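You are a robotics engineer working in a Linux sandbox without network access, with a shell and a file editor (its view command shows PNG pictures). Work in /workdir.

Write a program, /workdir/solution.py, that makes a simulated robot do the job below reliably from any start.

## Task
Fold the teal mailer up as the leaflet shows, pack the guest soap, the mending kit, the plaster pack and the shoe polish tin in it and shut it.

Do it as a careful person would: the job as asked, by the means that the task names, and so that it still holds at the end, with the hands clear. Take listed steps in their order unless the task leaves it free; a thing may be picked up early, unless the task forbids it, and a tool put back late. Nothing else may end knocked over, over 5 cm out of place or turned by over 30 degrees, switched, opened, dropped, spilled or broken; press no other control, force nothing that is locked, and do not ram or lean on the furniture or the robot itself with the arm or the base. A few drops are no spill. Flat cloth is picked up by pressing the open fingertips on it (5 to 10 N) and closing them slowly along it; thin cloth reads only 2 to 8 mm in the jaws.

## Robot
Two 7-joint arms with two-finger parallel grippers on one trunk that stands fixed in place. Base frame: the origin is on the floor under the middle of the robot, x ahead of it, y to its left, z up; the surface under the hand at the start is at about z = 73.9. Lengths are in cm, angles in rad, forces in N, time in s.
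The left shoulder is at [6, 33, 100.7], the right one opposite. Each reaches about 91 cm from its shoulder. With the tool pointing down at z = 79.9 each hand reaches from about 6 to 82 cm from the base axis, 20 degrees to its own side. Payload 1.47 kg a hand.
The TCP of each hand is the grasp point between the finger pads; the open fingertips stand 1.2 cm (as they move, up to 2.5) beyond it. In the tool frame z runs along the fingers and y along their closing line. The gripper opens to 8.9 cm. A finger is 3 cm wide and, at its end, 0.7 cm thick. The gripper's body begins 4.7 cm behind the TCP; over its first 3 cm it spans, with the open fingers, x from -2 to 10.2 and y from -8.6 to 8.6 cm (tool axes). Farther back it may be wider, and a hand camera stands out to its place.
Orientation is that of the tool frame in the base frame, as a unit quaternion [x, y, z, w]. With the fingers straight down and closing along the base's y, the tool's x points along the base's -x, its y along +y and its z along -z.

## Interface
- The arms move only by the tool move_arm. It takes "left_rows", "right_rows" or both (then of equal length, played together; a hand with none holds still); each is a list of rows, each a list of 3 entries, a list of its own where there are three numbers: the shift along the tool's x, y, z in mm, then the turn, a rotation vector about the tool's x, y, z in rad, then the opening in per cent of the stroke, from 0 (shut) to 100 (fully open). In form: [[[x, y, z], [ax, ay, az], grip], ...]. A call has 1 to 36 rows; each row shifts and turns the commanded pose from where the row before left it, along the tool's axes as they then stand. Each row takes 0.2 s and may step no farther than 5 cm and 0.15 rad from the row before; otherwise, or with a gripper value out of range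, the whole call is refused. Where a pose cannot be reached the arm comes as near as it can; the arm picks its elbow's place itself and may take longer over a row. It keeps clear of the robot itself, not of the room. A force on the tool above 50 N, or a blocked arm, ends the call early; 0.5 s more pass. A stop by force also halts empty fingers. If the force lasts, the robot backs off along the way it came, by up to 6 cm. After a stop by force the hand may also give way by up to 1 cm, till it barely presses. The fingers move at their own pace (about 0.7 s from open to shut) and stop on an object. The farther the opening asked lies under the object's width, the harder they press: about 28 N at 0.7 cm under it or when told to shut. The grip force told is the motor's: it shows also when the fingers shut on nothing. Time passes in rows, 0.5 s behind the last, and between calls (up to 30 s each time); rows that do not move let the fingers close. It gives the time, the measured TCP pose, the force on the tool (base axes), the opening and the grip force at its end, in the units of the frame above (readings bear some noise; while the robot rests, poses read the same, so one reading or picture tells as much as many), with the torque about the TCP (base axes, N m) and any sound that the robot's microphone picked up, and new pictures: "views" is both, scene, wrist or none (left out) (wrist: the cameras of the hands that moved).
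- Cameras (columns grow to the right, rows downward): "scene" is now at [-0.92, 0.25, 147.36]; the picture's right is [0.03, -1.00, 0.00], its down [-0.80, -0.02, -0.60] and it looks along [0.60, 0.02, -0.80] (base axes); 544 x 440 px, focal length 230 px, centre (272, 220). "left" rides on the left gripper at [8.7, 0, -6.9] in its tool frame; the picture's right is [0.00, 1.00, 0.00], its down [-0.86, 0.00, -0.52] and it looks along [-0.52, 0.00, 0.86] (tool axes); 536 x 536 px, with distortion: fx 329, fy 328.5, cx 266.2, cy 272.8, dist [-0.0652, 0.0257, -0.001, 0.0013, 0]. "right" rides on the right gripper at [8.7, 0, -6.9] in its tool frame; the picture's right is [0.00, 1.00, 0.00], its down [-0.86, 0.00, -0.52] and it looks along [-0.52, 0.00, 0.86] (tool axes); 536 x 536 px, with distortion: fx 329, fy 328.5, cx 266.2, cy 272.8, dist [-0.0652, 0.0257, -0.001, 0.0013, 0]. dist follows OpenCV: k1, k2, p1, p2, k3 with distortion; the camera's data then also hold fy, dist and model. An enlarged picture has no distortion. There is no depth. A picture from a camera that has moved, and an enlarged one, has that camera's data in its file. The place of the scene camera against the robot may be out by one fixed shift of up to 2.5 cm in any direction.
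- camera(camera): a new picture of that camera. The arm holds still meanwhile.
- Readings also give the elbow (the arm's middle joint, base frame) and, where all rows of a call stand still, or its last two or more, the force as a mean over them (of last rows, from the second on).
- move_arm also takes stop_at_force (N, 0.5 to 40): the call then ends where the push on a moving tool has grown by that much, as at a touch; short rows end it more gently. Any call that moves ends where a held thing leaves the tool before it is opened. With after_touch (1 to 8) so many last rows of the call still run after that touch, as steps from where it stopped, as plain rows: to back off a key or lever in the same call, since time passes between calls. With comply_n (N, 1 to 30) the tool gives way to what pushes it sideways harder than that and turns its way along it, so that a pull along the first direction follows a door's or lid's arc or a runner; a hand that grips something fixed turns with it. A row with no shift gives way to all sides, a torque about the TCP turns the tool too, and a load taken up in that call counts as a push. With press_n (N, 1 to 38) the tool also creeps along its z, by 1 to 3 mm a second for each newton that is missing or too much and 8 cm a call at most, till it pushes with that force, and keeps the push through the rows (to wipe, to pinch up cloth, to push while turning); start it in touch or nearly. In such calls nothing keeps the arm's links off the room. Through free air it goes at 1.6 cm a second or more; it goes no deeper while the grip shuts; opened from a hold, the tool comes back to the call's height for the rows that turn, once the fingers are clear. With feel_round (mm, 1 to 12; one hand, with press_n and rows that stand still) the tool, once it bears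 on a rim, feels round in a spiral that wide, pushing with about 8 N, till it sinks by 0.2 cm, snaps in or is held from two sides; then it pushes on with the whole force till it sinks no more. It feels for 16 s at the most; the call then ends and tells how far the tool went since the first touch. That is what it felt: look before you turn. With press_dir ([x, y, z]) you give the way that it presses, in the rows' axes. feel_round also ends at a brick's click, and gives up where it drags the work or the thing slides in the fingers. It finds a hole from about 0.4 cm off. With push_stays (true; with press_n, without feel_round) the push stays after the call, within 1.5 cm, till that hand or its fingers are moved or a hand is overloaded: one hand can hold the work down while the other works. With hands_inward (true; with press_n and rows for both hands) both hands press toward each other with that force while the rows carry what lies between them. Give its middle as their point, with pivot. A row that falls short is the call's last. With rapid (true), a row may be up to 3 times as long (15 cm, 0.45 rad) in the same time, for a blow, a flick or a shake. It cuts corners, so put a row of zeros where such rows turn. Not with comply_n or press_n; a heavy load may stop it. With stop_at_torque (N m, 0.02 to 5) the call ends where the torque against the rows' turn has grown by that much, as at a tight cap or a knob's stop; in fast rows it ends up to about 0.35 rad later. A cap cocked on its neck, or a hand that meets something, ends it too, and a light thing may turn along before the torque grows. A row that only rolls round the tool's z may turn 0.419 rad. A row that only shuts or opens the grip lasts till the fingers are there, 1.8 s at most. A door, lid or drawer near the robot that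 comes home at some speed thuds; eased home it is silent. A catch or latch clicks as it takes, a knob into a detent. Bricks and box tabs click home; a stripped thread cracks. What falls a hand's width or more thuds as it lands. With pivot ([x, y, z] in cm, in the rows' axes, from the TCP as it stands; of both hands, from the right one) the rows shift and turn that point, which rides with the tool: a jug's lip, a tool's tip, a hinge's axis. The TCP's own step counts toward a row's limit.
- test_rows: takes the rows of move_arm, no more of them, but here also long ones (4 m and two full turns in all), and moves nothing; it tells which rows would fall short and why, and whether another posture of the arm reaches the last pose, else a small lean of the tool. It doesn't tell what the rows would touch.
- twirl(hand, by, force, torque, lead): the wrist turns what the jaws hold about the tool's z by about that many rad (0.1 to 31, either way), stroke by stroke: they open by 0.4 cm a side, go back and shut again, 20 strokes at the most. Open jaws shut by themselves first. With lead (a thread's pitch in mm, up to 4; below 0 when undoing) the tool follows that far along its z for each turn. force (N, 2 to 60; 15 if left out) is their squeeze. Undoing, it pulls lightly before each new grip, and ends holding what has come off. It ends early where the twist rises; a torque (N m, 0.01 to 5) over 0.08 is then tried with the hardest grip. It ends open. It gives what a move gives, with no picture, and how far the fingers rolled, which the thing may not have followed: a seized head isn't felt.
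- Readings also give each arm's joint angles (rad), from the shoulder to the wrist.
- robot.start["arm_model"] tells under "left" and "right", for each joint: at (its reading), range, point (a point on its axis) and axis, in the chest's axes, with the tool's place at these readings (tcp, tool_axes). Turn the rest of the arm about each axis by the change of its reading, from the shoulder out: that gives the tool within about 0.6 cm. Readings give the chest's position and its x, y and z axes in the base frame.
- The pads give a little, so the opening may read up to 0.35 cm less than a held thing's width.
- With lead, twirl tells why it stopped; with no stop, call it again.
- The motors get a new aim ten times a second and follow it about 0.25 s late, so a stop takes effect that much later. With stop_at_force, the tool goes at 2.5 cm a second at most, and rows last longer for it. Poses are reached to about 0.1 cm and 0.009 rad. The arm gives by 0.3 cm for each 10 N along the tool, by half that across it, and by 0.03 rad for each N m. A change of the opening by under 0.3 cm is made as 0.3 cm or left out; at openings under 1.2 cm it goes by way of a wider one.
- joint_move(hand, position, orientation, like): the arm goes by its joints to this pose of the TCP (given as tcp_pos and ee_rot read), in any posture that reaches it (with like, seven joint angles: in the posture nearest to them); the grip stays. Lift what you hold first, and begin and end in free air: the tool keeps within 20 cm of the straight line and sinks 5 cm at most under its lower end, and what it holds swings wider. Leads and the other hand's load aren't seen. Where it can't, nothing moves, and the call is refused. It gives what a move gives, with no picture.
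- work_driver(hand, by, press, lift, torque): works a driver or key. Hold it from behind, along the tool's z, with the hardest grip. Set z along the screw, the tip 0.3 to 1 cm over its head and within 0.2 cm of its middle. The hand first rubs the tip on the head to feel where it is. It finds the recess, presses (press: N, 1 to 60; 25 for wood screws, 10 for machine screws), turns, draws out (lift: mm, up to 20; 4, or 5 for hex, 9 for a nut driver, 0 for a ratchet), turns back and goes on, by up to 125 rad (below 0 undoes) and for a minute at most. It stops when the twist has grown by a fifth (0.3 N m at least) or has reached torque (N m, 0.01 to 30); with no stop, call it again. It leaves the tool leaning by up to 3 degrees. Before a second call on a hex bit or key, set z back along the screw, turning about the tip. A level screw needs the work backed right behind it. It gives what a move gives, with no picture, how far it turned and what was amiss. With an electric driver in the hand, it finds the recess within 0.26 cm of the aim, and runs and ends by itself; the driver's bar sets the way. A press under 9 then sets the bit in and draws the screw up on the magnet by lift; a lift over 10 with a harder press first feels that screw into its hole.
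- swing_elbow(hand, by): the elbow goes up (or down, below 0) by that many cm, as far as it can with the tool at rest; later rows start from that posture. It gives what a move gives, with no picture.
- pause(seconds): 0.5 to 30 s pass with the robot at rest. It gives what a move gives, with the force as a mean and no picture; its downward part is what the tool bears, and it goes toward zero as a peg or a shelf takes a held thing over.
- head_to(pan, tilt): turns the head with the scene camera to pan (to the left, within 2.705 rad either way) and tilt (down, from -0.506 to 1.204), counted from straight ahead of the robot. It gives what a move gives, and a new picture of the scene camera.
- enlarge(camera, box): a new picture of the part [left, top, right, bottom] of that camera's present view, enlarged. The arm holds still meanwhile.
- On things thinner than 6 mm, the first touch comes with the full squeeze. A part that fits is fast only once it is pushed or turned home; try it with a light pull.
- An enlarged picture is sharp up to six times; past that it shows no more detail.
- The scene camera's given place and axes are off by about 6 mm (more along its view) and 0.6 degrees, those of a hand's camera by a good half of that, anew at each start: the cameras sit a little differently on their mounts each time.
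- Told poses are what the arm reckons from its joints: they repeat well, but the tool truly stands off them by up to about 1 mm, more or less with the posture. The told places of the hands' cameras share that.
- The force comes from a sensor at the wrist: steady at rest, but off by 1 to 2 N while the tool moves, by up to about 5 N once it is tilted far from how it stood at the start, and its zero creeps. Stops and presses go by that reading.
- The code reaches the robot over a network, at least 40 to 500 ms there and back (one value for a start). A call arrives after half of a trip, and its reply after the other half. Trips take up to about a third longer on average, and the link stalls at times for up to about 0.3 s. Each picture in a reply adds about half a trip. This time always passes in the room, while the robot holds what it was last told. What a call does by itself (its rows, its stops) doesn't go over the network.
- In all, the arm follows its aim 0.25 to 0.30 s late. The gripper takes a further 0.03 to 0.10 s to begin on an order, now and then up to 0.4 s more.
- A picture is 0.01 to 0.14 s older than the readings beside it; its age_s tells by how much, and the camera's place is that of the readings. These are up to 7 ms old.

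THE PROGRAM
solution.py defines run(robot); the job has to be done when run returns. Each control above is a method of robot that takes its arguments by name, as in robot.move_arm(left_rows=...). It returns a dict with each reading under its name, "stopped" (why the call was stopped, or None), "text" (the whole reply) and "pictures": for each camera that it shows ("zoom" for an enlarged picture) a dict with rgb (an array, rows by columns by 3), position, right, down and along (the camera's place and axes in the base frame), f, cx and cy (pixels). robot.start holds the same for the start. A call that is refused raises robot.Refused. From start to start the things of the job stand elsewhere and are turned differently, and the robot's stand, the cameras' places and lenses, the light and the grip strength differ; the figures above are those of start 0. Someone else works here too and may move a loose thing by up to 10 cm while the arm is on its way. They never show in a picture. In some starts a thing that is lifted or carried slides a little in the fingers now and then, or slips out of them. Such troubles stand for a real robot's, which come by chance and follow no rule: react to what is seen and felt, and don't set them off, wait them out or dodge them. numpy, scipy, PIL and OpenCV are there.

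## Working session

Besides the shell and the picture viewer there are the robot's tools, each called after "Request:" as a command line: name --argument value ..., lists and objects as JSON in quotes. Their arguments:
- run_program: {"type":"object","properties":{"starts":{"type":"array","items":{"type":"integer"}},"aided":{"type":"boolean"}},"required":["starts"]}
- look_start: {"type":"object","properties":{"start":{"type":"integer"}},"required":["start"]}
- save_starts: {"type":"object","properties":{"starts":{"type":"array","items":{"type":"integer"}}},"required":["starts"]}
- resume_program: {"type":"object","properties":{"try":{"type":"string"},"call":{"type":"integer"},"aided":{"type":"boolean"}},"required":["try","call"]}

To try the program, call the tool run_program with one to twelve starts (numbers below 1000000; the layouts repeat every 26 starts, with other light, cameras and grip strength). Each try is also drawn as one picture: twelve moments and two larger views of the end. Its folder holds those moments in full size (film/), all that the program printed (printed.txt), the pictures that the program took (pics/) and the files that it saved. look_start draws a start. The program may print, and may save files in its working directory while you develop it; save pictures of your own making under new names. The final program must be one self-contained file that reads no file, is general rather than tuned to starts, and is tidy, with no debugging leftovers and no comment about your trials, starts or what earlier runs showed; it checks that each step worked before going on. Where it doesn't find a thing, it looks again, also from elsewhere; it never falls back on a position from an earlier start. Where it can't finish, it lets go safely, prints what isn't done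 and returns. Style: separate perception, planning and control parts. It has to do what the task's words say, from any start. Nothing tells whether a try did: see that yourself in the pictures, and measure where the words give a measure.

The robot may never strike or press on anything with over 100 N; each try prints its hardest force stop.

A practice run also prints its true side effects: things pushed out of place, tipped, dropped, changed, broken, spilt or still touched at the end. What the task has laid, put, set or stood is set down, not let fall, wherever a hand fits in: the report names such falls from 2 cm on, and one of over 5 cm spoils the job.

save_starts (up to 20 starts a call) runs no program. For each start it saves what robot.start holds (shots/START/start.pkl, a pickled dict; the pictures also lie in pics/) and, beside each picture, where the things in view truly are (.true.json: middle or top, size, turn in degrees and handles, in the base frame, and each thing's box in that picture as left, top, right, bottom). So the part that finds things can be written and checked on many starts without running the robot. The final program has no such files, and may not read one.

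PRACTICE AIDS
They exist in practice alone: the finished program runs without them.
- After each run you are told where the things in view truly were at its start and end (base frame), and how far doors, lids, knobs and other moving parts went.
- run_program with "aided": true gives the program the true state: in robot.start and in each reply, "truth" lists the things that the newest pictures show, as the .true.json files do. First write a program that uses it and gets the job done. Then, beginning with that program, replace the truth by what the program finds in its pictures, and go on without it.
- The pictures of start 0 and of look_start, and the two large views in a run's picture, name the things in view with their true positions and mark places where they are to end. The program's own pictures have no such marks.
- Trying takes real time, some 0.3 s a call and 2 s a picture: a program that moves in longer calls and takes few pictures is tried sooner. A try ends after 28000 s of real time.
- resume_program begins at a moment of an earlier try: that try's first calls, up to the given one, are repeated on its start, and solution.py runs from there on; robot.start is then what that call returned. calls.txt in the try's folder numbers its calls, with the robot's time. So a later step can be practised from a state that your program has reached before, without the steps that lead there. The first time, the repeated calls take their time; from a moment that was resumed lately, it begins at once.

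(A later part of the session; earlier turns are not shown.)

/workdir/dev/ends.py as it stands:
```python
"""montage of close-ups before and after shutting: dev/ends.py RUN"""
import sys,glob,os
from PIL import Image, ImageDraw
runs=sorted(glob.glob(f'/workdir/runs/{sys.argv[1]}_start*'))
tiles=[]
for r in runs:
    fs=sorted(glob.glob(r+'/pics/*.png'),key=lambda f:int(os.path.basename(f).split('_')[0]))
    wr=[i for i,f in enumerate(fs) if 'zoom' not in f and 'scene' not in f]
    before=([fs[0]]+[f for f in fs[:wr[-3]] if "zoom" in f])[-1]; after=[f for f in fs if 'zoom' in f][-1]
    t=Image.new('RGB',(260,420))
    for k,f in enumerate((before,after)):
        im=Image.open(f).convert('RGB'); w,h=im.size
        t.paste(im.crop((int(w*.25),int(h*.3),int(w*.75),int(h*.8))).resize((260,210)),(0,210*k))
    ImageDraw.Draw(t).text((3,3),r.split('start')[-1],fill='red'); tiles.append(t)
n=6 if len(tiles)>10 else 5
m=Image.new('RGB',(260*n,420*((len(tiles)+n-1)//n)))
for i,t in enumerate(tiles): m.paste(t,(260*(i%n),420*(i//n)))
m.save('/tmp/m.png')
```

Request:
run_program --starts '[1012,1020,1021,1022,1023,1025,1027,1029,1030,1032,1034,1036]'

```text
start 1012: the program ran to its end; ended at 879 s after 394 calls; force stops 0; side effects: none; picture: runs/065_start1012/film.png
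truly, at the start (base frame, cm): teal mailer middle [62.5, 4.5, 73.2], turned 74.0 degrees; guest soap middle [60.7, 40.1, 74.0], turned -38.0 degrees; teal mailer inside top [62.1, 4.6, 73.4], turned 74.0 degrees; mending kit middle [50.5, 27.3, 73.9], turned -7.0 degrees; plaster pack middle [59.2, -36.3, 73.9], turned 29.0 degrees; shoe polish tin middle [69.4, -35.5, 73.9], turned 156.0 degrees; teal mailer tuck flap middle [38.7, 11.1, 73.2], turned to -0.0 degrees (shut 90.0, open 0.0); teal mailer lid middle [46.4, 8.9, 73.2], turned to -0.0 degrees (shut 90.0, open 0.0); teal mailer right lid wing middle [49.2, 19.3, 73.2], turned to 0.0 degrees (shut 90.0, open 0.0); teal mailer back wall middle [54.3, 6.7, 73.2], turned to -0.0 degrees (shut 90.0, open 0.0); teal mailer right back ear middle [57.6, 17.9, 73.2], turned to 0.0 degrees (shut 90.0, open 0.0); teal mailer left lid wing middle [43.5, -1.3, 73.2], turned to 0.0 degrees (shut 90.0, open 0.0); teal mailer left inner wall middle [57.3, -14.2, 73.2], turned to 0.0 degrees (shut 90.0, open 0.0); teal mailer left back ear middle [51.4, -4.5, 73.2], turned to 0.0 degrees (shut 90.0, open 0.0); teal mailer left wall top middle [58.2, -11.0, 73.2], turned to 0.0 degrees (shut 90.0, open 0.0); teal mailer right outer wall middle [65.9, 16.7, 73.2], turned to -0.0 degrees (shut 90.0, open 0.0)
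truly, at the end (base frame, cm): teal mailer middle [50.6, 0.6, 73.2], turned -92.0 degrees; mending kit middle [48.4, 4.7, 74.2], turned -92.0 degrees; teal mailer left wall top middle [50.9, 9.9, 79.3], turned to 91.8 degrees (shut 90.0, open 0.0); teal mailer right wall top middle [50.3, -8.6, 79.3], turned to 91.1 degrees (shut 90.0, open 0.0); teal mailer left outer wall middle [50.9, 10.2, 76.3], turned to 89.6 degrees (shut 90.0, open 0.0); teal mailer left inner wall middle [50.9, 9.5, 76.3], turned to 87.5 degrees (shut 90.0, open 0.0); teal mailer left lid wing middle [51.0, 9.0, 76.9], turned to 90.5 degrees (shut 90.0, open 0.0); teal mailer right outer wall middle [50.3, -9.0, 76.3], turned to 89.6 degrees (shut 90.0, open 0.0); teal mailer right inner wall middle [50.3, -8.3, 76.3], turned to 88.3 degrees (shut 90.0, open 0.0); teal mailer right lid wing middle [50.5, -7.8, 76.9], turned to 90.5 degrees (shut 90.0, open 0.0)
truly, parts that move: teal mailer tuck flap turns from 90 (shut) to 0 (open) degrees: -0 at the start, -0.3 to 119.5 on the way, 88.1 at the end; teal mailer lid turns from 90 (shut) to 0 (open) degrees: -0 at the start, -23.8 to 91.5 on the way, 91.5 at the end; teal mailer right lid wing turns from 90 (shut) to 0 (open) degrees: 0 at the start, -6 to 172 on the way, 90.5 at the end; teal mailer back wall turns from 90 (shut) to 0 (open) degrees: -0 at the start, -0.3 to 91.3 on the way, 91 at the end; teal mailer right back ear turns from 90 (shut) to 0 (open) degrees: 0 at the start, -1.3 to 161.9 on the way, 89.5 at the end; teal mailer left lid wing turns from 90 (shut) to 0 (open) degrees: 0 at the start, -0.1 to 172 on the way, 90.5 at the end; teal mailer left inner wall turns from 90 (shut) to 0 (open) degrees: 0 at the start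, 0 to 109.7 on the way, 87.5 at the end; teal mailer left back ear turns from 90 (shut) to 0 (open) degrees: 0 at the start, -1.3 to 163.7 on the way, 89.5 at the end
Setback: something holds the blank back
Setback: a wing has not folded in
Setback: stopped in row 22 (right hand): the held thing left the tool; the commanded pose is now the measured one
The mailer is folded, packed and shut.

start 1020: the program ran to its end; ended at 747 s after 340 calls; force stops 0; side effects: none; picture: runs/065_start1020/film.png
truly, at the start (base frame, cm): teal mailer middle [51.9, 0.7, 73.9], turned -72.0 degrees; guest soap middle [56.6, 22.8, 74.7], turned 40.0 degrees; teal mailer inside top [52.3, 0.8, 74.1], turned -72.0 degrees; mending kit middle [69.3, 23.6, 74.6], turned -103.0 degrees; plaster pack middle [66.1, -36.9, 74.6], turned 150.0 degrees; shoe polish tin middle [70.8, -12.0, 74.6], turned -112.0 degrees; teal mailer left wall top middle [47.1, 16.0, 73.9], turned to 0.0 degrees (shut 90.0, open 0.0); teal mailer left outer wall middle [48.1, 12.7, 73.9], turned to -0.0 degrees (shut 90.0, open 0.0); teal mailer left inner wall middle [46.1, 19.1, 73.9], turned to 0.0 degrees (shut 90.0, open 0.0); teal mailer left back ear middle [56.4, 14.3, 73.9], turned to 0.0 degrees (shut 90.0, open 0.0); teal mailer left front ear middle [40.5, 9.3, 73.9], turned to -0.0 degrees (shut 90.0, open 0.0); teal mailer left lid wing middle [64.7, 15.9, 73.9], turned to 0.0 degrees (shut 90.0, open 0.0); teal mailer back wall middle [60.0, 3.2, 73.9], turned to -0.0 degrees (shut 90.0, open 0.0); teal mailer front wall middle [43.9, -1.9, 73.9], turned to 0.0 degrees (shut 90.0, open 0.0); teal mailer lid middle [67.9, 5.7, 73.9], turned to -0.0 degrees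 (shut 90.0, open 0.0); teal mailer right front ear middle [47.5, -12.9, 73.9], turned to -0.0 degrees (shut 90.0, open 0.0)
truly, at the end (base frame, cm): mending kit middle [49.8, 3.7, 74.9], turned 89.0 degrees; teal mailer right wall top middle [51.6, -9.6, 80.0], turned to 92.8 degrees (shut 90.0, open 0.0); teal mailer left wall top middle [52.0, 8.9, 80.0], turned to 91.7 degrees (shut 90.0, open 0.0); teal mailer right outer wall middle [51.6, -10.0, 77.0], turned to 89.6 degrees (shut 90.0, open 0.0); teal mailer right inner wall middle [51.6, -9.2, 77.0], turned to 86.6 degrees (shut 90.0, open 0.0); teal mailer left outer wall middle [52.0, 9.3, 77.0], turned to 89.6 degrees (shut 90.0, open 0.0); teal mailer right lid wing middle [51.8, -8.8, 77.6], turned to 90.9 degrees (shut 90.0, open 0.0); teal mailer left inner wall middle [52.0, 8.5, 77.0], turned to 87.6 degrees (shut 90.0, open 0.0); teal mailer left lid wing middle [52.1, 8.1, 77.6], turned to 90.7 degrees (shut 90.0, open 0.0)
truly, parts that move: teal mailer left wall top turns from 90 (shut) to 0 (open) degrees: 0 at the start, 0 to 97.2 on the way, 91.7 at the end; teal mailer left outer wall turns from 90 (shut) to 0 (open) degrees: -0 at the start, -0 to 90.5 on the way, 89.6 at the end; teal mailer left inner wall turns from 90 (shut) to 0 (open) degrees: 0 at the start, 0 to 108.6 on the way, 87.6 at the end; teal mailer left back ear turns from 90 (shut) to 0 (open) degrees: 0 at the start, -1 to 167.7 on the way, 89.5 at the end; teal mailer left front ear turns from 90 (shut) to 0 (open) degrees: -0 at the start, -24.3 to 172 on the way, 89.5 at the end; teal mailer left lid wing turns from 90 (shut) to 0 (open) degrees: 0 at the start, -1 to 172 on the way, 90.7 at the end; teal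 mailer back wall turns from 90 (shut) to 0 (open) degrees: -0 at the start, -0.1 to 91.3 on the way, 91 at the end; teal mailer front wall turns from 90 (shut) to 0 (open) degrees: 0 at the start, 0 to 146 on the way, 89.3 at the end
The mailer is folded, packed and shut.

start 1021: the program ran to its end; ended at 773 s after 345 calls; force stops 0; side effects: none; picture: runs/065_start1021/film.png
truly, at the start (base frame, cm): teal mailer middle [50.7, -9.6, 74.7], turned -90.0 degrees; guest soap middle [47.6, 25.0, 75.5], turned 42.0 degrees; teal mailer inside top [51.1, -9.6, 74.9], turned -90.0 degrees; mending kit middle [58.0, 16.9, 75.4], turned 170.0 degrees; plaster pack middle [48.4, -39.7, 75.4], turned -169.0 degrees; shoe polish tin middle [61.1, -34.3, 75.4], turned 23.0 degrees; teal mailer left inner wall middle [50.7, 9.8, 74.7], turned to 0.0 degrees (shut 90.0, open 0.0); teal mailer left wall top middle [50.7, 6.4, 74.7], turned to 0.0 degrees (shut 90.0, open 0.0); teal mailer left front ear middle [42.4, 2.0, 74.7], turned to -0.0 degrees (shut 90.0, open 0.0); teal mailer left outer wall middle [50.7, 3.0, 74.7], turned to -0.0 degrees (shut 90.0, open 0.0); teal mailer left back ear middle [59.0, 2.0, 74.7], turned to 0.0 degrees (shut 90.0, open 0.0); teal mailer front wall middle [42.2, -9.6, 74.7], turned to 0.0 degrees (shut 90.0, open 0.0); teal mailer right front ear middle [42.3, -21.2, 74.7], turned to -0.0 degrees (shut 90.0, open 0.0); teal mailer right wall top middle [50.6, -25.6, 74.7], turned to 0.0 degrees (shut 90.0, open 0.0); teal mailer right outer wall middle [50.6, -22.3, 74.7], turned to -0.0 degrees (shut 90.0, open 0.0); teal mailer left lid wing middle [67.5, 1.0, 74.7], turned to 0.0 degrees (shut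 90.0, open 0.0)
truly, at the end (base frame, cm): teal mailer middle [51.7, 0.1, 74.7], turned -86.0 degrees; mending kit middle [49.4, 3.7, 75.7], turned 94.0 degrees; teal mailer left wall top middle [51.0, 9.3, 80.8], turned to 91.2 degrees (shut 90.0, open 0.0); teal mailer right wall top middle [52.4, -9.2, 80.8], turned to 92.8 degrees (shut 90.0, open 0.0); teal mailer left outer wall middle [51.0, 9.7, 77.8], turned to 89.6 degrees (shut 90.0, open 0.0); teal mailer right outer wall middle [52.4, -9.5, 77.8], turned to 89.6 degrees (shut 90.0, open 0.0); teal mailer left inner wall middle [51.0, 8.9, 77.8], turned to 88.1 degrees (shut 90.0, open 0.0); teal mailer right inner wall middle [52.3, -8.8, 77.8], turned to 86.6 degrees (shut 90.0, open 0.0); teal mailer left lid wing middle [51.2, 8.5, 78.4], turned to 91.0 degrees (shut 90.0, open 0.0); teal mailer right lid wing middle [52.4, -8.3, 78.4], turned to 90.9 degrees (shut 90.0, open 0.0)
truly, parts that move: teal mailer left inner wall turns from 90 (shut) to 0 (open) degrees: 0 at the start, 0 to 109.8 on the way, 88.1 at the end; teal mailer left wall top turns from 90 (shut) to 0 (open) degrees: 0 at the start, 0 to 95.7 on the way, 91.2 at the end; teal mailer left front ear turns from 90 (shut) to 0 (open) degrees: -0 at the start, -26.7 to 172 on the way, 89.5 at the end; teal mailer left outer wall turns from 90 (shut) to 0 (open) degrees: -0 at the start, -0 to 90.7 on the way, 89.6 at the end; teal mailer left back ear turns from 90 (shut) to 0 (open) degrees: 0 at the start, -1.1 to 167.1 on the way, 89.5 at the end; teal mailer front wall turns from 90 (shut) to 0 (open) degrees: 0 at the start, 0 to 146.8 on the way, 89.4 at the end; teal mailer right front ear turns from 90 (shut) to 0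 (open) degrees: -0 at the start, -26.7 to 172 on the way, 89.5 at the end; teal mailer right wall top turns from 90 (shut) to 0 (open) degrees: 0 at the start, 0 to 98.2 on the way, 92.8 at the end
Setback: stopped in row 10 (right hand): the held thing left the tool; the commanded pose is now the measured one
The mailer is folded, packed and shut.

start 1022: the program ran to its end; ended at 704 s after 327 calls; force stops 0; side effects: none; picture: runs/065_start1022/film.png
truly, at the start (base frame, cm): teal mailer middle [43.4, 10.9, 74.5], turned -81.0 degrees; guest soap middle [56.5, 38.1, 75.3], turned 114.0 degrees; teal mailer inside top [43.7, 11.0, 74.7], turned -81.0 degrees; mending kit middle [64.5, 49.6, 75.2], turned 153.0 degrees; plaster pack middle [57.8, -6.3, 75.2], turned -96.0 degrees; shoe polish tin middle [52.4, -21.8, 75.2], turned 168.0 degrees; teal mailer left inner wall middle [40.3, 30.0, 74.5], turned to 0.0 degrees (shut 90.0, open 0.0); teal mailer left wall top middle [40.8, 26.8, 74.5], turned to 0.0 degrees (shut 90.0, open 0.0); teal mailer left back ear middle [49.7, 23.7, 74.5], turned to 0.0 degrees (shut 90.0, open 0.0); teal mailer right wall top middle [45.9, -4.9, 74.5], turned to 0.0 degrees (shut 90.0, open 0.0); teal mailer right inner wall middle [46.4, -8.2, 74.5], turned to 0.0 degrees (shut 90.0, open 0.0); teal mailer left outer wall middle [41.3, 23.4, 74.5], turned to -0.0 degrees (shut 90.0, open 0.0); teal mailer right outer wall middle [45.4, -1.6, 74.5], turned to -0.0 degrees (shut 90.0, open 0.0); teal mailer right front ear middle [37.0, -1.9, 74.5], turned to -0.0 degrees (shut 90.0, open 0.0); teal mailer left lid wing middle [58.2, 24.2, 74.5], turned to 0.0 degrees (shut 90.0, open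 0.0); teal mailer right back ear middle [53.4, 0.8, 74.5], turned to 0.0 degrees (shut 90.0, open 0.0)
truly, at the end (base frame, cm): teal mailer middle [48.6, 0.2, 74.5], turned -89.0 degrees; mending kit middle [46.5, 4.1, 75.5], turned 90.0 degrees; teal mailer left wall top middle [48.4, 9.4, 80.6], turned to 92.2 degrees (shut 90.0, open 0.0); teal mailer right wall top middle [48.8, -9.1, 80.6], turned to 92.9 degrees (shut 90.0, open 0.0); teal mailer left outer wall middle [48.4, 9.8, 77.6], turned to 89.6 degrees (shut 90.0, open 0.0); teal mailer right outer wall middle [48.8, -9.4, 77.6], turned to 89.6 degrees (shut 90.0, open 0.0); teal mailer left inner wall middle [48.4, 9.1, 77.6], turned to 87.1 degrees (shut 90.0, open 0.0); teal mailer left lid wing middle [48.6, 8.6, 78.2], turned to 90.9 degrees (shut 90.0, open 0.0); teal mailer right inner wall middle [48.8, -8.7, 77.6], turned to 86.5 degrees (shut 90.0, open 0.0); teal mailer right lid wing middle [48.9, -8.3, 78.1], turned to 90.6 degrees (shut 90.0, open 0.0)
truly, parts that move: teal mailer left inner wall turns from 90 (shut) to 0 (open) degrees: 0 at the start, 0 to 109.2 on the way, 87.1 at the end; teal mailer left wall top turns from 90 (shut) to 0 (open) degrees: 0 at the start, 0 to 98.3 on the way, 92.2 at the end; teal mailer left back ear turns from 90 (shut) to 0 (open) degrees: 0 at the start, -1.1 to 163.1 on the way, 89.5 at the end; teal mailer right wall top turns from 90 (shut) to 0 (open) degrees: 0 at the start, 0 to 98.6 on the way, 92.9 at the end; teal mailer right inner wall turns from 90 (shut) to 0 (open) degrees: 0 at the start, 0 to 108.4 on the way, 86.5 at the end; teal mailer left outer wall turns from 90 (shut) to 0 (open) degrees: -0 at the start, -0 to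 90.4 on the way, 89.6 at the end; teal mailer right outer wall turns from 90 (shut) to 0 (open) degrees: -0 at the start, -0 to 90.4 on the way, 89.6 at the end; teal mailer right front ear turns from 90 (shut) to 0 (open) degrees: -0 at the start, -27.9 to 172 on the way, 89.5 at the end
The mailer is folded, packed and shut.

start 1023: the program ran to its end; ended at 895 s after 357 calls; force stops 0; side effects: none; picture: runs/065_start1023/film.png
truly, at the start (base frame, cm): teal mailer middle [44.7, -31.4, 74.9], turned -111.0 degrees; guest soap middle [60.3, -8.4, 75.7], turned 147.0 degrees; teal mailer inside top [45.1, -31.6, 75.1], turned -111.0 degrees; mending kit middle [82.6, -22.5, 75.6], turned 73.0 degrees; plaster pack middle [38.5, -61.3, 75.6], turned -61.0 degrees; shoe polish tin middle [29.1, -54.3, 75.6], turned 123.0 degrees; teal mailer left front ear middle [41.0, -17.6, 74.9], turned to -0.0 degrees (shut 90.0, open 0.0); teal mailer left inner wall middle [51.6, -13.3, 74.9], turned to 0.0 degrees (shut 90.0, open 0.0); teal mailer left wall top middle [50.4, -16.5, 74.9], turned to 0.0 degrees (shut 90.0, open 0.0); teal mailer left outer wall middle [49.2, -19.6, 74.9], turned to -0.0 degrees (shut 90.0, open 0.0); teal mailer front wall middle [36.8, -28.5, 74.9], turned to 0.0 degrees (shut 90.0, open 0.0); teal mailer left back ear middle [56.6, -23.5, 74.9], turned to 0.0 degrees (shut 90.0, open 0.0); teal mailer right inner wall middle [37.8, -49.5, 74.9], turned to 0.0 degrees (shut 90.0, open 0.0)
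truly, at the end (base frame, cm): teal mailer middle [54.4, -13.2, 74.9], turned -93.0 degrees; guest soap middle [56.7, -18.1, 76.0], turned -92.0 degrees; mending kit middle [52.1, -17.2, 75.9], turned 87.0 degrees; plaster pack middle [57.4, -9.7, 75.9], turned 86.0 degrees; leaflet middle [72.6, -71.0, 88.1], turned -118.0 degrees; teal mailer right wall top middle [53.9, -22.5, 81.0], turned to 92.8 degrees (shut 90.0, open 0.0); teal mailer right outer wall middle [53.8, -22.8, 78.0], turned to 89.6 degrees (shut 90.0, open 0.0); teal mailer right front ear middle [50.8, -22.3, 77.9], turned to 89.5 degrees (shut 90.0, open 0.0); teal mailer right inner wall middle [53.9, -22.1, 78.0], turned to 86.5 degrees (shut 90.0, open 0.0); teal mailer right lid wing middle [54.0, -21.6, 78.6], turned to 91.9 degrees (shut 90.0, open 0.0); teal mailer right back ear middle [56.8, -22.6, 77.8], turned to 89.5 degrees (shut 90.0, open 0.0); teal mailer left wall top middle [54.9, -4.0, 81.1], turned to 87.0 degrees (shut 90.0, open 0.0); teal mailer lid middle [54.4, -13.2, 80.8], turned to 91.5 degrees (shut 90.0, open 0.0); teal mailer left outer wall middle [54.9, -3.6, 78.0], turned to 89.6 degrees (shut 90.0, open 0.0); teal mailer front wall middle [48.9, -12.9, 78.0], turned to 89.3 degrees (shut 90.0, open 0.0); teal mailer tuck flap middle [49.2, -12.9, 77.9], turned to 88.1 degrees (shut 90.0, open 0.0)
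truly, parts that move: teal mailer left front ear turns from 90 (shut) to 0 (open) degrees: -0 at the start, -27.2 to 170.9 on the way, 89.5 at the end; teal mailer left inner wall turns from 90 (shut) to 0 (open) degrees: 0 at the start, 0 to 109.4 on the way, 92.3 at the end; teal mailer left wall top turns from 90 (shut) to 0 (open) degrees: 0 at the start, 0 to 98.8 on the way, 87 at the end; teal mailer left outer wall turns from 90 (shut) to 0 (open) degrees: -0 at the start, -0 to 90.4 on the way, 89.6 at the end; teal mailer front wall turns from 90 (shut) to 0 (open) degrees: 0 at the start, 0 to 147 on the way, 89.3 at the end; teal mailer left back ear turns from 90 (shut) to 0 (open) degrees: 0 at the start, -1.1 to 161.4 on the way, 89.5 at the end; teal mailer right inner wall turns from 90 (shut) to 0 (open) degrees: 0 at the start, 0 to 109.4 on the way, 86.5 at the end; teal mailer right back ear turns from 90 (shut) to 0 (open) degrees: 0 at the start, -1 to 162.6 on the way, 89.5 at the end
The mailer is folded, packed and shut.

start 1025: the program ran to its end; ended at 868 s after 387 calls; force stops 0; side effects: none; picture: runs/065_start1025/film.png
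truly, at the start (base frame, cm): teal mailer middle [60.4, 8.3, 73.7], turned -120.0 degrees; guest soap middle [52.2, 49.3, 74.5], turned -129.0 degrees; teal mailer inside top [60.7, 8.1, 73.9], turned -120.0 degrees; mending kit middle [60.4, 33.0, 74.4], turned 52.0 degrees; plaster pack middle [87.5, -14.4, 74.4], turned -168.0 degrees; shoe polish tin middle [64.2, -23.4, 74.4], turned -155.0 degrees; teal mailer right inner wall middle [50.8, -8.5, 73.7], turned to 0.0 degrees (shut 90.0, open 0.0); teal mailer right wall top middle [52.5, -5.6, 73.7], turned to 0.0 degrees (shut 90.0, open 0.0); teal mailer right outer wall middle [54.1, -2.7, 73.7], turned to -0.0 degrees (shut 90.0, open 0.0); teal mailer right front ear middle [47.4, 2.3, 73.7], turned to -0.0 degrees (shut 90.0, open 0.0); teal mailer front wall middle [53.1, 12.5, 73.7], turned to 0.0 degrees (shut 90.0, open 0.0); teal mailer right back ear middle [61.9, -5.9, 73.7], turned to 0.0 degrees (shut 90.0, open 0.0); teal mailer left front ear middle [58.9, 22.5, 73.7], turned to -0.0 degrees (shut 90.0, open 0.0); teal mailer right lid wing middle [69.7, -9.3, 73.7], turned to 0.0 degrees (shut 90.0, open 0.0); teal mailer left outer wall middle [66.7, 19.3, 73.7], turned to -0.0 degrees (shut 90.0, open 0.0); teal mailer back wall middle [67.7, 4.1, 73.7], turned to -0.0 degrees (shut 90.0, open 0.0)
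truly, at the end (base frame, cm): teal mailer middle [52.1, -0.5, 73.7], turned -91.0 degrees; mending kit middle [49.7, 3.5, 74.7], turned -91.0 degrees; teal mailer right wall top middle [52.0, -9.8, 79.8], turned to 92.8 degrees (shut 90.0, open 0.0); teal mailer left wall top middle [52.3, 8.7, 79.8], turned to 89.9 degrees (shut 90.0, open 0.0); teal mailer right outer wall middle [52.0, -10.1, 76.8], turned to 89.6 degrees (shut 90.0, open 0.0); teal mailer right inner wall middle [52.0, -9.4, 76.8], turned to 86.5 degrees (shut 90.0, open 0.0); teal mailer right lid wing middle [52.1, -9.0, 77.3], turned to 90.6 degrees (shut 90.0, open 0.0); teal mailer left outer wall middle [52.3, 9.1, 76.8], turned to 89.5 degrees (shut 90.0, open 0.0); teal mailer left inner wall middle [52.3, 8.4, 76.8], turned to 89.4 degrees (shut 90.0, open 0.0); teal mailer left lid wing middle [52.4, 7.9, 77.3], turned to 90.5 degrees (shut 90.0, open 0.0)
truly, parts that move: teal mailer right inner wall turns from 90 (shut) to 0 (open) degrees: 0 at the start, 0 to 109.5 on the way, 86.5 at the end; teal mailer right wall top turns from 90 (shut) to 0 (open) degrees: 0 at the start, 0 to 98.8 on the way, 92.8 at the end; teal mailer right outer wall turns from 90 (shut) to 0 (open) degrees: -0 at the start, -0 to 90.4 on the way, 89.6 at the end; teal mailer right front ear turns from 90 (shut) to 0 (open) degrees: -0 at the start, -24.8 to 172 on the way, 89.5 at the end; teal mailer front wall turns from 90 (shut) to 0 (open) degrees: 0 at the start, 0 to 146.1 on the way, 89.3 at the end; teal mailer right back ear turns from 90 (shut) to 0 (open) degrees: 0 at the start, -1.1 to 159.4 on the way, 89.5 at the end; teal mailer left front ear turns from 90 (shut) to 0 (open) degrees: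 -0 at the start, -24.8 to 172 on the way, 89.5 at the end; teal mailer right lid wing turns from 90 (shut) to 0 (open) degrees: 0 at the start, -5.4 to 172 on the way, 90.6 at the end
Setback: a wing has not folded in
The mailer is folded, packed and shut.

start 1027: the program ran to its end; ended at 724 s after 331 calls; force stops 0; side effects: none; picture: runs/065_start1027/film.png
truly, at the start (base frame, cm): teal mailer middle [58.5, -2.8, 73.7], turned -162.0 degrees; guest soap middle [55.2, 23.9, 74.4], turned -80.0 degrees; teal mailer inside top [58.6, -3.2, 73.8], turned -162.0 degrees; mending kit middle [67.5, 30.7, 74.4], turned -82.0 degrees; plaster pack middle [57.1, -49.4, 74.4], turned -121.0 degrees; shoe polish tin middle [45.2, -34.6, 74.4], turned 43.0 degrees; teal mailer right lid wing middle [53.6, -22.1, 73.7], turned to 0.0 degrees (shut 90.0, open 0.0); teal mailer right front ear middle [44.8, 1.4, 73.7], turned to -0.0 degrees (shut 90.0, open 0.0); teal mailer right back ear middle [50.0, -14.4, 73.7], turned to 0.0 degrees (shut 90.0, open 0.0); teal mailer front wall middle [55.8, 5.2, 73.7], turned to 0.0 degrees (shut 90.0, open 0.0); teal mailer right inner wall middle [40.1, -8.9, 73.7], turned to -0.0 degrees (shut 90.0, open 0.0); teal mailer right wall top middle [43.2, -7.9, 73.7], turned to -0.0 degrees (shut 90.0, open 0.0); teal mailer right outer wall middle [46.4, -6.8, 73.7], turned to -0.0 degrees (shut 90.0, open 0.0); teal mailer lid middle [63.7, -18.7, 73.7], turned to -0.0 degrees (shut 90.0, open 0.0); teal mailer left front ear middle [66.9, 8.7, 73.7], turned to -0.0 degrees (shut 90.0, open 0.0); teal mailer tuck flap middle [66.2, -26.2, 73.7], turned to -0.0 degrees (shut 90.0, open 0.0)
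truly, at the end (base frame, cm): teal mailer middle [52.0, 0.1, 73.7], turned -90.0 degrees; mending kit middle [49.9, 4.1, 74.7], turned 89.0 degrees; teal mailer left wall top middle [52.1, 9.4, 79.8], turned to 90.6 degrees (shut 90.0, open 0.0); teal mailer right wall top middle [52.0, -9.2, 79.8], turned to 90.5 degrees (shut 90.0, open 0.0); teal mailer left outer wall middle [52.1, 9.7, 76.8], turned to 89.5 degrees (shut 90.0, open 0.0); teal mailer right outer wall middle [52.0, -9.5, 76.8], turned to 89.5 degrees (shut 90.0, open 0.0); teal mailer left inner wall middle [52.1, 9.0, 76.8], turned to 88.7 degrees (shut 90.0, open 0.0); teal mailer left lid wing middle [52.2, 8.5, 77.3], turned to 90.8 degrees (shut 90.0, open 0.0); teal mailer right inner wall middle [52.0, -8.8, 76.8], turned to 88.8 degrees (shut 90.0, open 0.0); teal mailer right lid wing middle [52.1, -8.3, 77.3], turned to 90.6 degrees (shut 90.0, open 0.0)
truly, parts that move: teal mailer right lid wing turns from 90 (shut) to 0 (open) degrees: 0 at the start, -5.6 to 172 on the way, 90.6 at the end; teal mailer right front ear turns from 90 (shut) to 0 (open) degrees: -0 at the start, -26.7 to 172 on the way, 89.5 at the end; teal mailer right back ear turns from 90 (shut) to 0 (open) degrees: 0 at the start, -1.1 to 160.2 on the way, 89.5 at the end; teal mailer front wall turns from 90 (shut) to 0 (open) degrees: 0 at the start, 0 to 146.9 on the way, 89.3 at the end; teal mailer right inner wall turns from 90 (shut) to 0 (open) degrees: -0 at the start, -0 to 108.3 on the way, 88.8 at the end; teal mailer right wall top turns from 90 (shut) to 0 (open) degrees: -0 at the start, -0 to 98.1 on the way, 90.5 at the end; teal mailer right outer wall turns from 90 (shut) to 0 (open) degrees: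 -0 at the start, -0 to 90.4 on the way, 89.5 at the end; teal mailer lid turns from 90 (shut) to 0 (open) degrees: -0 at the start, -25.4 to 91.5 on the way, 91.5 at the end
The mailer is folded, packed and shut.

start 1029: the program ran to its end; ended at 886 s after 345 calls; force stops 0; side effects: none; picture: runs/065_start1029/film.png
truly, at the start (base frame, cm): teal mailer middle [55.6, -8.4, 73.7], turned -112.0 degrees; guest soap middle [54.0, 42.5, 74.5], turned 113.0 degrees; teal mailer inside top [55.9, -8.6, 73.9], turned -112.0 degrees; mending kit middle [63.3, 21.0, 74.4], turned -107.0 degrees; plaster pack middle [76.0, -41.8, 74.4], turned -41.0 degrees; shoe polish tin middle [81.6, -32.3, 74.4], turned 69.0 degrees; teal mailer right wall top middle [49.7, -23.3, 73.7], turned to 0.0 degrees (shut 90.0, open 0.0); teal mailer right inner wall middle [48.5, -26.4, 73.7], turned to 0.0 degrees (shut 90.0, open 0.0); teal mailer right outer wall middle [50.9, -20.2, 73.7], turned to -0.0 degrees (shut 90.0, open 0.0); teal mailer right back ear middle [59.0, -22.3, 73.7], turned to 0.0 degrees (shut 90.0, open 0.0); teal mailer right front ear middle [43.6, -16.2, 73.7], turned to -0.0 degrees (shut 90.0, open 0.0); teal mailer right lid wing middle [67.3, -24.5, 73.7], turned to 0.0 degrees (shut 90.0, open 0.0); teal mailer back wall middle [63.5, -11.5, 73.7], turned to -0.0 degrees (shut 90.0, open 0.0); teal mailer front wall middle [47.7, -5.3, 73.7], turned to 0.0 degrees (shut 90.0, open 0.0); teal mailer lid middle [71.2, -14.6, 73.7], turned to -0.0 degrees (shut 90.0, open 0.0); teal mailer tuck flap middle [78.5, -17.5, 73.7], turned to -0.0 degrees (shut 90.0, open 0.0)
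truly, at the end (base frame, cm): teal mailer middle [52.2, 0.1, 73.7], turned -92.0 degrees; mending kit middle [50.1, 4.1, 74.7], turned 87.0 degrees; teal mailer left wall top middle [52.6, 9.4, 79.8], turned to 92.0 degrees (shut 90.0, open 0.0); teal mailer right wall top middle [51.8, -9.1, 79.8], turned to 93.0 degrees (shut 90.0, open 0.0); teal mailer left outer wall middle [52.6, 9.7, 76.8], turned to 89.6 degrees (shut 90.0, open 0.0); teal mailer right outer wall middle [51.8, -9.5, 76.8], turned to 89.6 degrees (shut 90.0, open 0.0); teal mailer left inner wall middle [52.6, 9.0, 76.8], turned to 87.3 degrees (shut 90.0, open 0.0); teal mailer right inner wall middle [51.8, -8.8, 76.8], turned to 86.3 degrees (shut 90.0, open 0.0); teal mailer left lid wing middle [52.7, 8.5, 77.3], turned to 92.2 degrees (shut 90.0, open 0.0); teal mailer right lid wing middle [52.0, -8.2, 77.3], turned to 92.3 degrees (shut 90.0, open 0.0)
truly, parts that move: teal mailer right wall top turns from 90 (shut) to 0 (open) degrees: 0 at the start, 0 to 98.6 on the way, 93 at the end; teal mailer right inner wall turns from 90 (shut) to 0 (open) degrees: 0 at the start, 0 to 101.4 on the way, 86.3 at the end; teal mailer right outer wall turns from 90 (shut) to 0 (open) degrees: -0 at the start, -0 to 90.4 on the way, 89.6 at the end; teal mailer right back ear turns from 90 (shut) to 0 (open) degrees: 0 at the start, -1 to 165.1 on the way, 89.5 at the end; teal mailer right front ear turns from 90 (shut) to 0 (open) degrees: -0 at the start, -26.1 to 172 on the way, 89.5 at the end; teal mailer right lid wing turns from 90 (shut) to 0 (open) degrees: 0 at the start, -5.1 to 172 on the way, 92.3 at the end; teal mailer back wall turns from 90 (shut) to 0 (open) degrees: -0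 at the start, -0.2 to 91.3 on the way, 91 at the end; teal mailer front wall turns from 90 (shut) to 0 (open) degrees: 0 at the start, 0 to 146.6 on the way, 89.3 at the end
The mailer is folded, packed and shut.

start 1030: the program ran to its end; ended at 826 s after 358 calls; force stops 0; side effects: none; picture: runs/065_start1030/film.png
truly, at the start (base frame, cm): teal mailer middle [59.4, 0.3, 73.7], turned -86.0 degrees; guest soap middle [55.0, 39.0, 74.5], turned 125.0 degrees; teal mailer inside top [59.8, 0.4, 73.9], turned -86.0 degrees; mending kit middle [74.9, 21.3, 74.4], turned 133.0 degrees; plaster pack middle [50.8, -31.6, 74.4], turned 171.0 degrees; shoe polish tin middle [76.2, -18.4, 74.4], turned 16.0 degrees; teal mailer right front ear middle [52.0, -11.9, 73.7], turned to -0.0 degrees (shut 90.0, open 0.0); teal mailer front wall middle [51.0, -0.3, 73.7], turned to 0.0 degrees (shut 90.0, open 0.0); teal mailer right outer wall middle [60.3, -12.3, 73.7], turned to -0.0 degrees (shut 90.0, open 0.0); teal mailer right wall top middle [60.6, -15.7, 73.7], turned to 0.0 degrees (shut 90.0, open 0.0); teal mailer right inner wall middle [60.8, -19.0, 73.7], turned to 0.0 degrees (shut 90.0, open 0.0); teal mailer left front ear middle [50.3, 11.3, 73.7], turned to -0.0 degrees (shut 90.0, open 0.0); teal mailer left inner wall middle [58.0, 19.7, 73.7], turned to 0.0 degrees (shut 90.0, open 0.0); teal mailer right back ear middle [68.6, -10.6, 73.7], turned to 0.0 degrees (shut 90.0, open 0.0); teal mailer left wall top middle [58.2, 16.3, 73.7], turned to 0.0 degrees (shut 90.0, open 0.0); teal mailer left outer wall middle [58.5, 13.0, 73.7], turned to -0.0 degrees (shut 90.0, open 0.0)
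truly, at the end (base frame, cm): teal mailer middle [51.1, 0.0, 73.7], turned -89.0 degrees; mending kit middle [49.1, 3.7, 74.7], turned 90.0 degrees; teal mailer right wall top middle [51.2, -9.3, 79.8], turned to 92.8 degrees (shut 90.0, open 0.0); teal mailer left wall top middle [51.0, 9.3, 79.8], turned to 92.1 degrees (shut 90.0, open 0.0); teal mailer right outer wall middle [51.2, -9.6, 76.8], turned to 89.6 degrees (shut 90.0, open 0.0); teal mailer left outer wall middle [51.0, 9.6, 76.8], turned to 89.6 degrees (shut 90.0, open 0.0); teal mailer right inner wall middle [51.2, -8.9, 76.8], turned to 86.5 degrees (shut 90.0, open 0.0); teal mailer left inner wall middle [51.0, 8.9, 76.8], turned to 87.2 degrees (shut 90.0, open 0.0); teal mailer right lid wing middle [51.3, -8.4, 77.4], turned to 91.2 degrees (shut 90.0, open 0.0); teal mailer left lid wing middle [51.2, 8.4, 77.4], turned to 91.8 degrees (shut 90.0, open 0.0)
truly, parts that move: teal mailer right front ear turns from 90 (shut) to 0 (open) degrees: -0 at the start, -25.2 to 172 on the way, 89.5 at the end; teal mailer front wall turns from 90 (shut) to 0 (open) degrees: 0 at the start, 0 to 146.3 on the way, 89.3 at the end; teal mailer right outer wall turns from 90 (shut) to 0 (open) degrees: -0 at the start, -0 to 90.4 on the way, 89.6 at the end; teal mailer right wall top turns from 90 (shut) to 0 (open) degrees: 0 at the start, 0 to 98.2 on the way, 92.8 at the end; teal mailer right inner wall turns from 90 (shut) to 0 (open) degrees: 0 at the start, 0 to 107.6 on the way, 86.5 at the end; teal mailer left front ear turns from 90 (shut) to 0 (open) degrees: -0 at the start, -25.2 to 172 on the way, 89.5 at the end; teal mailer left inner wall turns from 90 (shut) to 0 (open) degrees: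 0 at the start, 0 to 108.2 on the way, 87.2 at the end; teal mailer right back ear turns from 90 (shut) to 0 (open) degrees: 0 at the start, -1 to 160.3 on the way, 89.5 at the end
Setback: stopped in row 6 (left hand): the held thing left the tool; the commanded pose is now the measured one
Setback: stopped in row 20 (left hand): the held thing left the tool; the commanded pose is now the measured one
The mailer is folded, packed and shut.

start 1032: the program ran to its end; ended at 681 s after 319 calls; force stops 0; side effects: none; picture: runs/065_start1032/film.png
truly, at the start (base frame, cm): teal mailer middle [54.2, -5.6, 74.7], turned -116.0 degrees; guest soap middle [56.2, 36.0, 75.5], turned 21.0 degrees; teal mailer inside top [54.6, -5.7, 74.9], turned -116.0 degrees; mending kit middle [78.5, 28.9, 75.4], turned 5.0 degrees; plaster pack middle [51.1, -38.4, 75.4], turned -60.0 degrees; shoe polish tin middle [41.1, -30.9, 75.4], turned 72.0 degrees; teal mailer right inner wall middle [45.8, -23.0, 74.7], turned to 0.0 degrees (shut 90.0, open 0.0); teal mailer right wall top middle [47.2, -20.0, 74.7], turned to 0.0 degrees (shut 90.0, open 0.0); teal mailer right front ear middle [41.7, -12.4, 74.7], turned to -0.0 degrees (shut 90.0, open 0.0); teal mailer right outer wall middle [48.7, -16.9, 74.7], turned to -0.0 degrees (shut 90.0, open 0.0); teal mailer left front ear middle [51.8, 8.5, 74.7], turned to -0.0 degrees (shut 90.0, open 0.0); teal mailer right back ear middle [56.6, -19.6, 74.7], turned to 0.0 degrees (shut 90.0, open 0.0); teal mailer front wall middle [46.6, -1.9, 74.7], turned to 0.0 degrees (shut 90.0, open 0.0); teal mailer left wall top middle [61.2, 8.9, 74.7], turned to 0.0 degrees (shut 90.0, open 0.0);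 teal mailer left inner wall middle [62.7, 11.9, 74.7], turned to 0.0 degrees (shut 90.0, open 0.0); teal mailer left outer wall middle [59.7, 5.8, 74.7], turned to -0.0 degrees (shut 90.0, open 0.0)
truly, at the end (base frame, cm): teal mailer middle [51.3, -0.2, 74.7], turned -92.0 degrees; mending kit middle [49.8, 3.8, 75.7], turned -93.0 degrees; teal mailer right wall top middle [51.0, -9.5, 80.8], turned to 91.3 degrees (shut 90.0, open 0.0); teal mailer left wall top middle [51.6, 9.0, 80.8], turned to 92.0 degrees (shut 90.0, open 0.0); teal mailer right outer wall middle [51.0, -9.8, 77.8], turned to 89.6 degrees (shut 90.0, open 0.0); teal mailer left outer wall middle [51.7, 9.4, 77.8], turned to 89.6 degrees (shut 90.0, open 0.0); teal mailer right inner wall middle [51.0, -9.1, 77.8], turned to 88.1 degrees (shut 90.0, open 0.0); teal mailer right lid wing middle [51.1, -8.7, 78.4], turned to 90.5 degrees (shut 90.0, open 0.0); teal mailer left inner wall middle [51.6, 8.7, 77.8], turned to 87.3 degrees (shut 90.0, open 0.0); teal mailer left lid wing middle [51.7, 8.2, 78.4], turned to 90.8 degrees (shut 90.0, open 0.0)
truly, parts that move: teal mailer right inner wall turns from 90 (shut) to 0 (open) degrees: 0 at the start, 0 to 109.7 on the way, 88.1 at the end; teal mailer right wall top turns from 90 (shut) to 0 (open) degrees: 0 at the start, 0 to 98.3 on the way, 91.3 at the end; teal mailer right front ear turns from 90 (shut) to 0 (open) degrees: -0 at the start, -26.7 to 170.4 on the way, 89.5 at the end; teal mailer right outer wall turns from 90 (shut) to 0 (open) degrees: -0 at the start, -0 to 90.4 on the way, 89.6 at the end; teal mailer left front ear turns from 90 (shut) to 0 (open) degrees: -0 at the start, -26.7 to 172 on the way,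 89.5 at the end; teal mailer right back ear turns from 90 (shut) to 0 (open) degrees: 0 at the start, -1 to 163.8 on the way, 89.5 at the end; teal mailer front wall turns from 90 (shut) to 0 (open) degrees: 0 at the start, 0 to 146.8 on the way, 89.3 at the end; teal mailer left wall top turns from 90 (shut) to 0 (open) degrees: 0 at the start, 0 to 98.5 on the way, 92 at the end
The mailer is folded, packed and shut.

start 1034: the program ran to its end; ended at 856 s after 357 calls; force stops 0; side effects: none; picture: runs/065_start1034/film.png
truly, at the start (base frame, cm): teal mailer middle [50.7, 6.5, 73.4], turned -169.0 degrees; guest soap middle [44.1, 24.3, 74.2], turned -40.0 degrees; teal mailer inside top [50.8, 6.1, 73.6], turned -169.0 degrees; mending kit middle [47.4, 44.3, 74.1], turned -10.0 degrees; plaster pack middle [61.6, -27.1, 74.1], turned 52.0 degrees; shoe polish tin middle [44.8, -28.9, 74.1], turned 126.0 degrees; teal mailer right lid wing middle [43.6, -12.1, 73.4], turned to 0.0 degrees (shut 90.0, open 0.0); teal mailer right back ear middle [41.0, -4.0, 73.4], turned to 0.0 degrees (shut 90.0, open 0.0); teal mailer lid middle [54.0, -9.9, 73.4], turned to -0.0 degrees (shut 90.0, open 0.0); teal mailer tuck flap middle [55.6, -17.7, 73.4], turned to -0.0 degrees (shut 90.0, open 0.0); teal mailer back wall middle [52.4, -1.8, 73.4], turned to -0.0 degrees (shut 90.0, open 0.0); teal mailer front wall middle [49.1, 14.7, 73.4], turned to 0.0 degrees (shut 90.0, open 0.0); teal mailer right outer wall middle [38.3, 4.0, 73.4], turned to -0.0 degrees (shut 90.0, open 0.0); teal mailer right wall top middle [35.0, 3.3, 73.4], turned to -0.0 degrees (shut 90.0, open 0.0); teal mailer right front ear middle [37.7, 12.3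, 73.4], turned to -0.0 degrees (shut 90.0, open 0.0); teal mailer right inner wall middle [31.7, 2.7, 73.4], turned to -0.0 degrees (shut 90.0, open 0.0)
truly, at the end (base frame, cm): mending kit middle [47.5, 4.0, 74.4], turned -92.0 degrees; teal mailer left wall top middle [49.4, 9.3, 79.5], turned to 92.0 degrees (shut 90.0, open 0.0); teal mailer right wall top middle [49.0, -9.2, 79.5], turned to 92.9 degrees (shut 90.0, open 0.0); teal mailer left outer wall middle [49.4, 9.7, 76.5], turned to 89.6 degrees (shut 90.0, open 0.0); teal mailer right outer wall middle [49.0, -9.5, 76.5], turned to 89.6 degrees (shut 90.0, open 0.0); teal mailer left inner wall middle [49.3, 8.9, 76.5], turned to 87.4 degrees (shut 90.0, open 0.0); teal mailer right inner wall middle [49.1, -8.8, 76.5], turned to 86.4 degrees (shut 90.0, open 0.0); teal mailer left lid wing middle [49.5, 8.4, 77.1], turned to 92.6 degrees (shut 90.0, open 0.0); teal mailer right lid wing middle [49.2, -8.3, 77.0], turned to 91.7 degrees (shut 90.0, open 0.0)
truly, parts that move: teal mailer right lid wing turns from 90 (shut) to 0 (open) degrees: 0 at the start, -6.1 to 172 on the way, 91.7 at the end; teal mailer right back ear turns from 90 (shut) to 0 (open) degrees: 0 at the start, -1.1 to 161.4 on the way, 89.5 at the end; teal mailer lid turns from 90 (shut) to 0 (open) degrees: -0 at the start, -25.5 to 91.5 on the way, 91.5 at the end; teal mailer tuck flap turns from 90 (shut) to 0 (open) degrees: -0 at the start, -0 to 112.1 on the way, 88.1 at the end; teal mailer back wall turns from 90 (shut) to 0 (open) degrees: -0 at the start, -0.2 to 91.3 on the way, 91 at the end; teal mailer front wall turns from 90 (shut) to 0 (open) degrees: 0 at the start, 0 to 148.6 on the way, 89.3 at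 the end; teal mailer right outer wall turns from 90 (shut) to 0 (open) degrees: -0 at the start, -0 to 90.4 on the way, 89.6 at the end; teal mailer right wall top turns from 90 (shut) to 0 (open) degrees: -0 at the start, -0 to 98.1 on the way, 92.9 at the end
Setback: stopped in row 35 (left hand): the held thing left the tool; the commanded pose is now the measured one
The mailer is folded, packed and shut.

start 1036: the program ran to its end; ended at 860 s after 391 calls; force stops 0; side effects: none; picture: runs/065_start1036/film.png
truly, at the start (base frame, cm): teal mailer middle [51.4, 0.5, 73.9], turned 15.0 degrees; guest soap middle [59.0, 29.3, 74.6], turned 0.0 degrees; teal mailer inside top [51.3, 0.8, 74.0], turned 15.0 degrees; mending kit middle [45.4, 37.2, 74.6], turned -91.0 degrees; plaster pack middle [53.0, -29.5, 74.6], turned -152.0 degrees; shoe polish tin middle [43.6, -42.5, 74.6], turned -144.0 degrees; teal mailer left front ear middle [42.3, -10.5, 73.9], turned to -0.0 degrees (shut 90.0, open 0.0); teal mailer tuck flap middle [45.2, 24.3, 73.9], turned to -0.0 degrees (shut 90.0, open 0.0); teal mailer lid middle [47.2, 16.7, 73.9], turned to -0.0 degrees (shut 90.0, open 0.0); teal mailer front wall middle [53.5, -7.7, 73.9], turned to 0.0 degrees (shut 90.0, open 0.0); teal mailer left lid wing middle [36.9, 14.0, 73.9], turned to 0.0 degrees (shut 90.0, open 0.0); teal mailer left wall top middle [35.9, -3.6, 73.9], turned to -0.0 degrees (shut 90.0, open 0.0); teal mailer left outer wall middle [39.2, -2.7, 73.9], turned to -0.0 degrees (shut 90.0, open 0.0); teal mailer left inner wall middle [32.7, -4.4, 73.9], turned to -0.0 degrees (shut 90.0, open 0.0); teal mailer back wall middle [49.3, 8.7, 73.9], turned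 to -0.0 degrees (shut 90.0, open 0.0); teal mailer left back ear middle [38.1, 5.6, 73.9], turned to 0.0 degrees (shut 90.0, open 0.0)
truly, at the end (base frame, cm): teal mailer middle [48.9, 0.3, 73.9], turned -89.0 degrees; mending kit middle [46.4, 4.2, 74.9], turned 91.0 degrees; teal mailer left wall top middle [48.7, 9.6, 80.0], turned to 91.9 degrees (shut 90.0, open 0.0); teal mailer right wall top middle [49.1, -9.0, 79.9], turned to 92.9 degrees (shut 90.0, open 0.0); teal mailer left outer wall middle [48.7, 9.9, 76.9], turned to 89.6 degrees (shut 90.0, open 0.0); teal mailer right outer wall middle [49.1, -9.3, 76.9], turned to 89.6 degrees (shut 90.0, open 0.0); teal mailer left inner wall middle [48.7, 9.2, 76.9], turned to 87.4 degrees (shut 90.0, open 0.0); teal mailer left lid wing middle [48.8, 8.7, 77.5], turned to 90.6 degrees (shut 90.0, open 0.0); teal mailer right inner wall middle [49.1, -8.6, 76.9], turned to 86.5 degrees (shut 90.0, open 0.0); teal mailer right lid wing middle [49.2, -8.0, 77.5], turned to 95.4 degrees (shut 90.0, open 0.0)
truly, parts that move: teal mailer left front ear turns from 90 (shut) to 0 (open) degrees: -0 at the start, -29.2 to 172 on the way, 89.5 at the end; teal mailer tuck flap turns from 90 (shut) to 0 (open) degrees: -0 at the start, -0.1 to 116.4 on the way, 88.1 at the end; teal mailer lid turns from 90 (shut) to 0 (open) degrees: -0 at the start, -27.9 to 91.5 on the way, 91.5 at the end; teal mailer front wall turns from 90 (shut) to 0 (open) degrees: 0 at the start, 0 to 147.9 on the way, 89.3 at the end; teal mailer left lid wing turns from 90 (shut) to 0 (open) degrees: 0 at the start, -1.3 to 172 on the way, 90.6 at the end; teal mailer left wall top turns from 90 (shut) to 0 (open) degrees: -0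 at the start, -0 to 97.5 on the way, 91.9 at the end; teal mailer left outer wall turns from 90 (shut) to 0 (open) degrees: -0 at the start, -0 to 90.4 on the way, 89.6 at the end; teal mailer left inner wall turns from 90 (shut) to 0 (open) degrees: -0 at the start, -0 to 108.2 on the way, 87.4 at the end
Setback: a pose is out of reach
Setback: stopped in row 5 (right hand): the held thing left the tool; the commanded pose is now the measured one
The mailer is folded, packed and shut.
```

```bash
cd /workdir; python3 dev/ends.py 065 && cp /tmp/m.png /tmp/ends065.png; cmp solution.py old/solution_065.py && cmp solution.py runs/065_start1012/solution.py && echo same
```

```text
same
```

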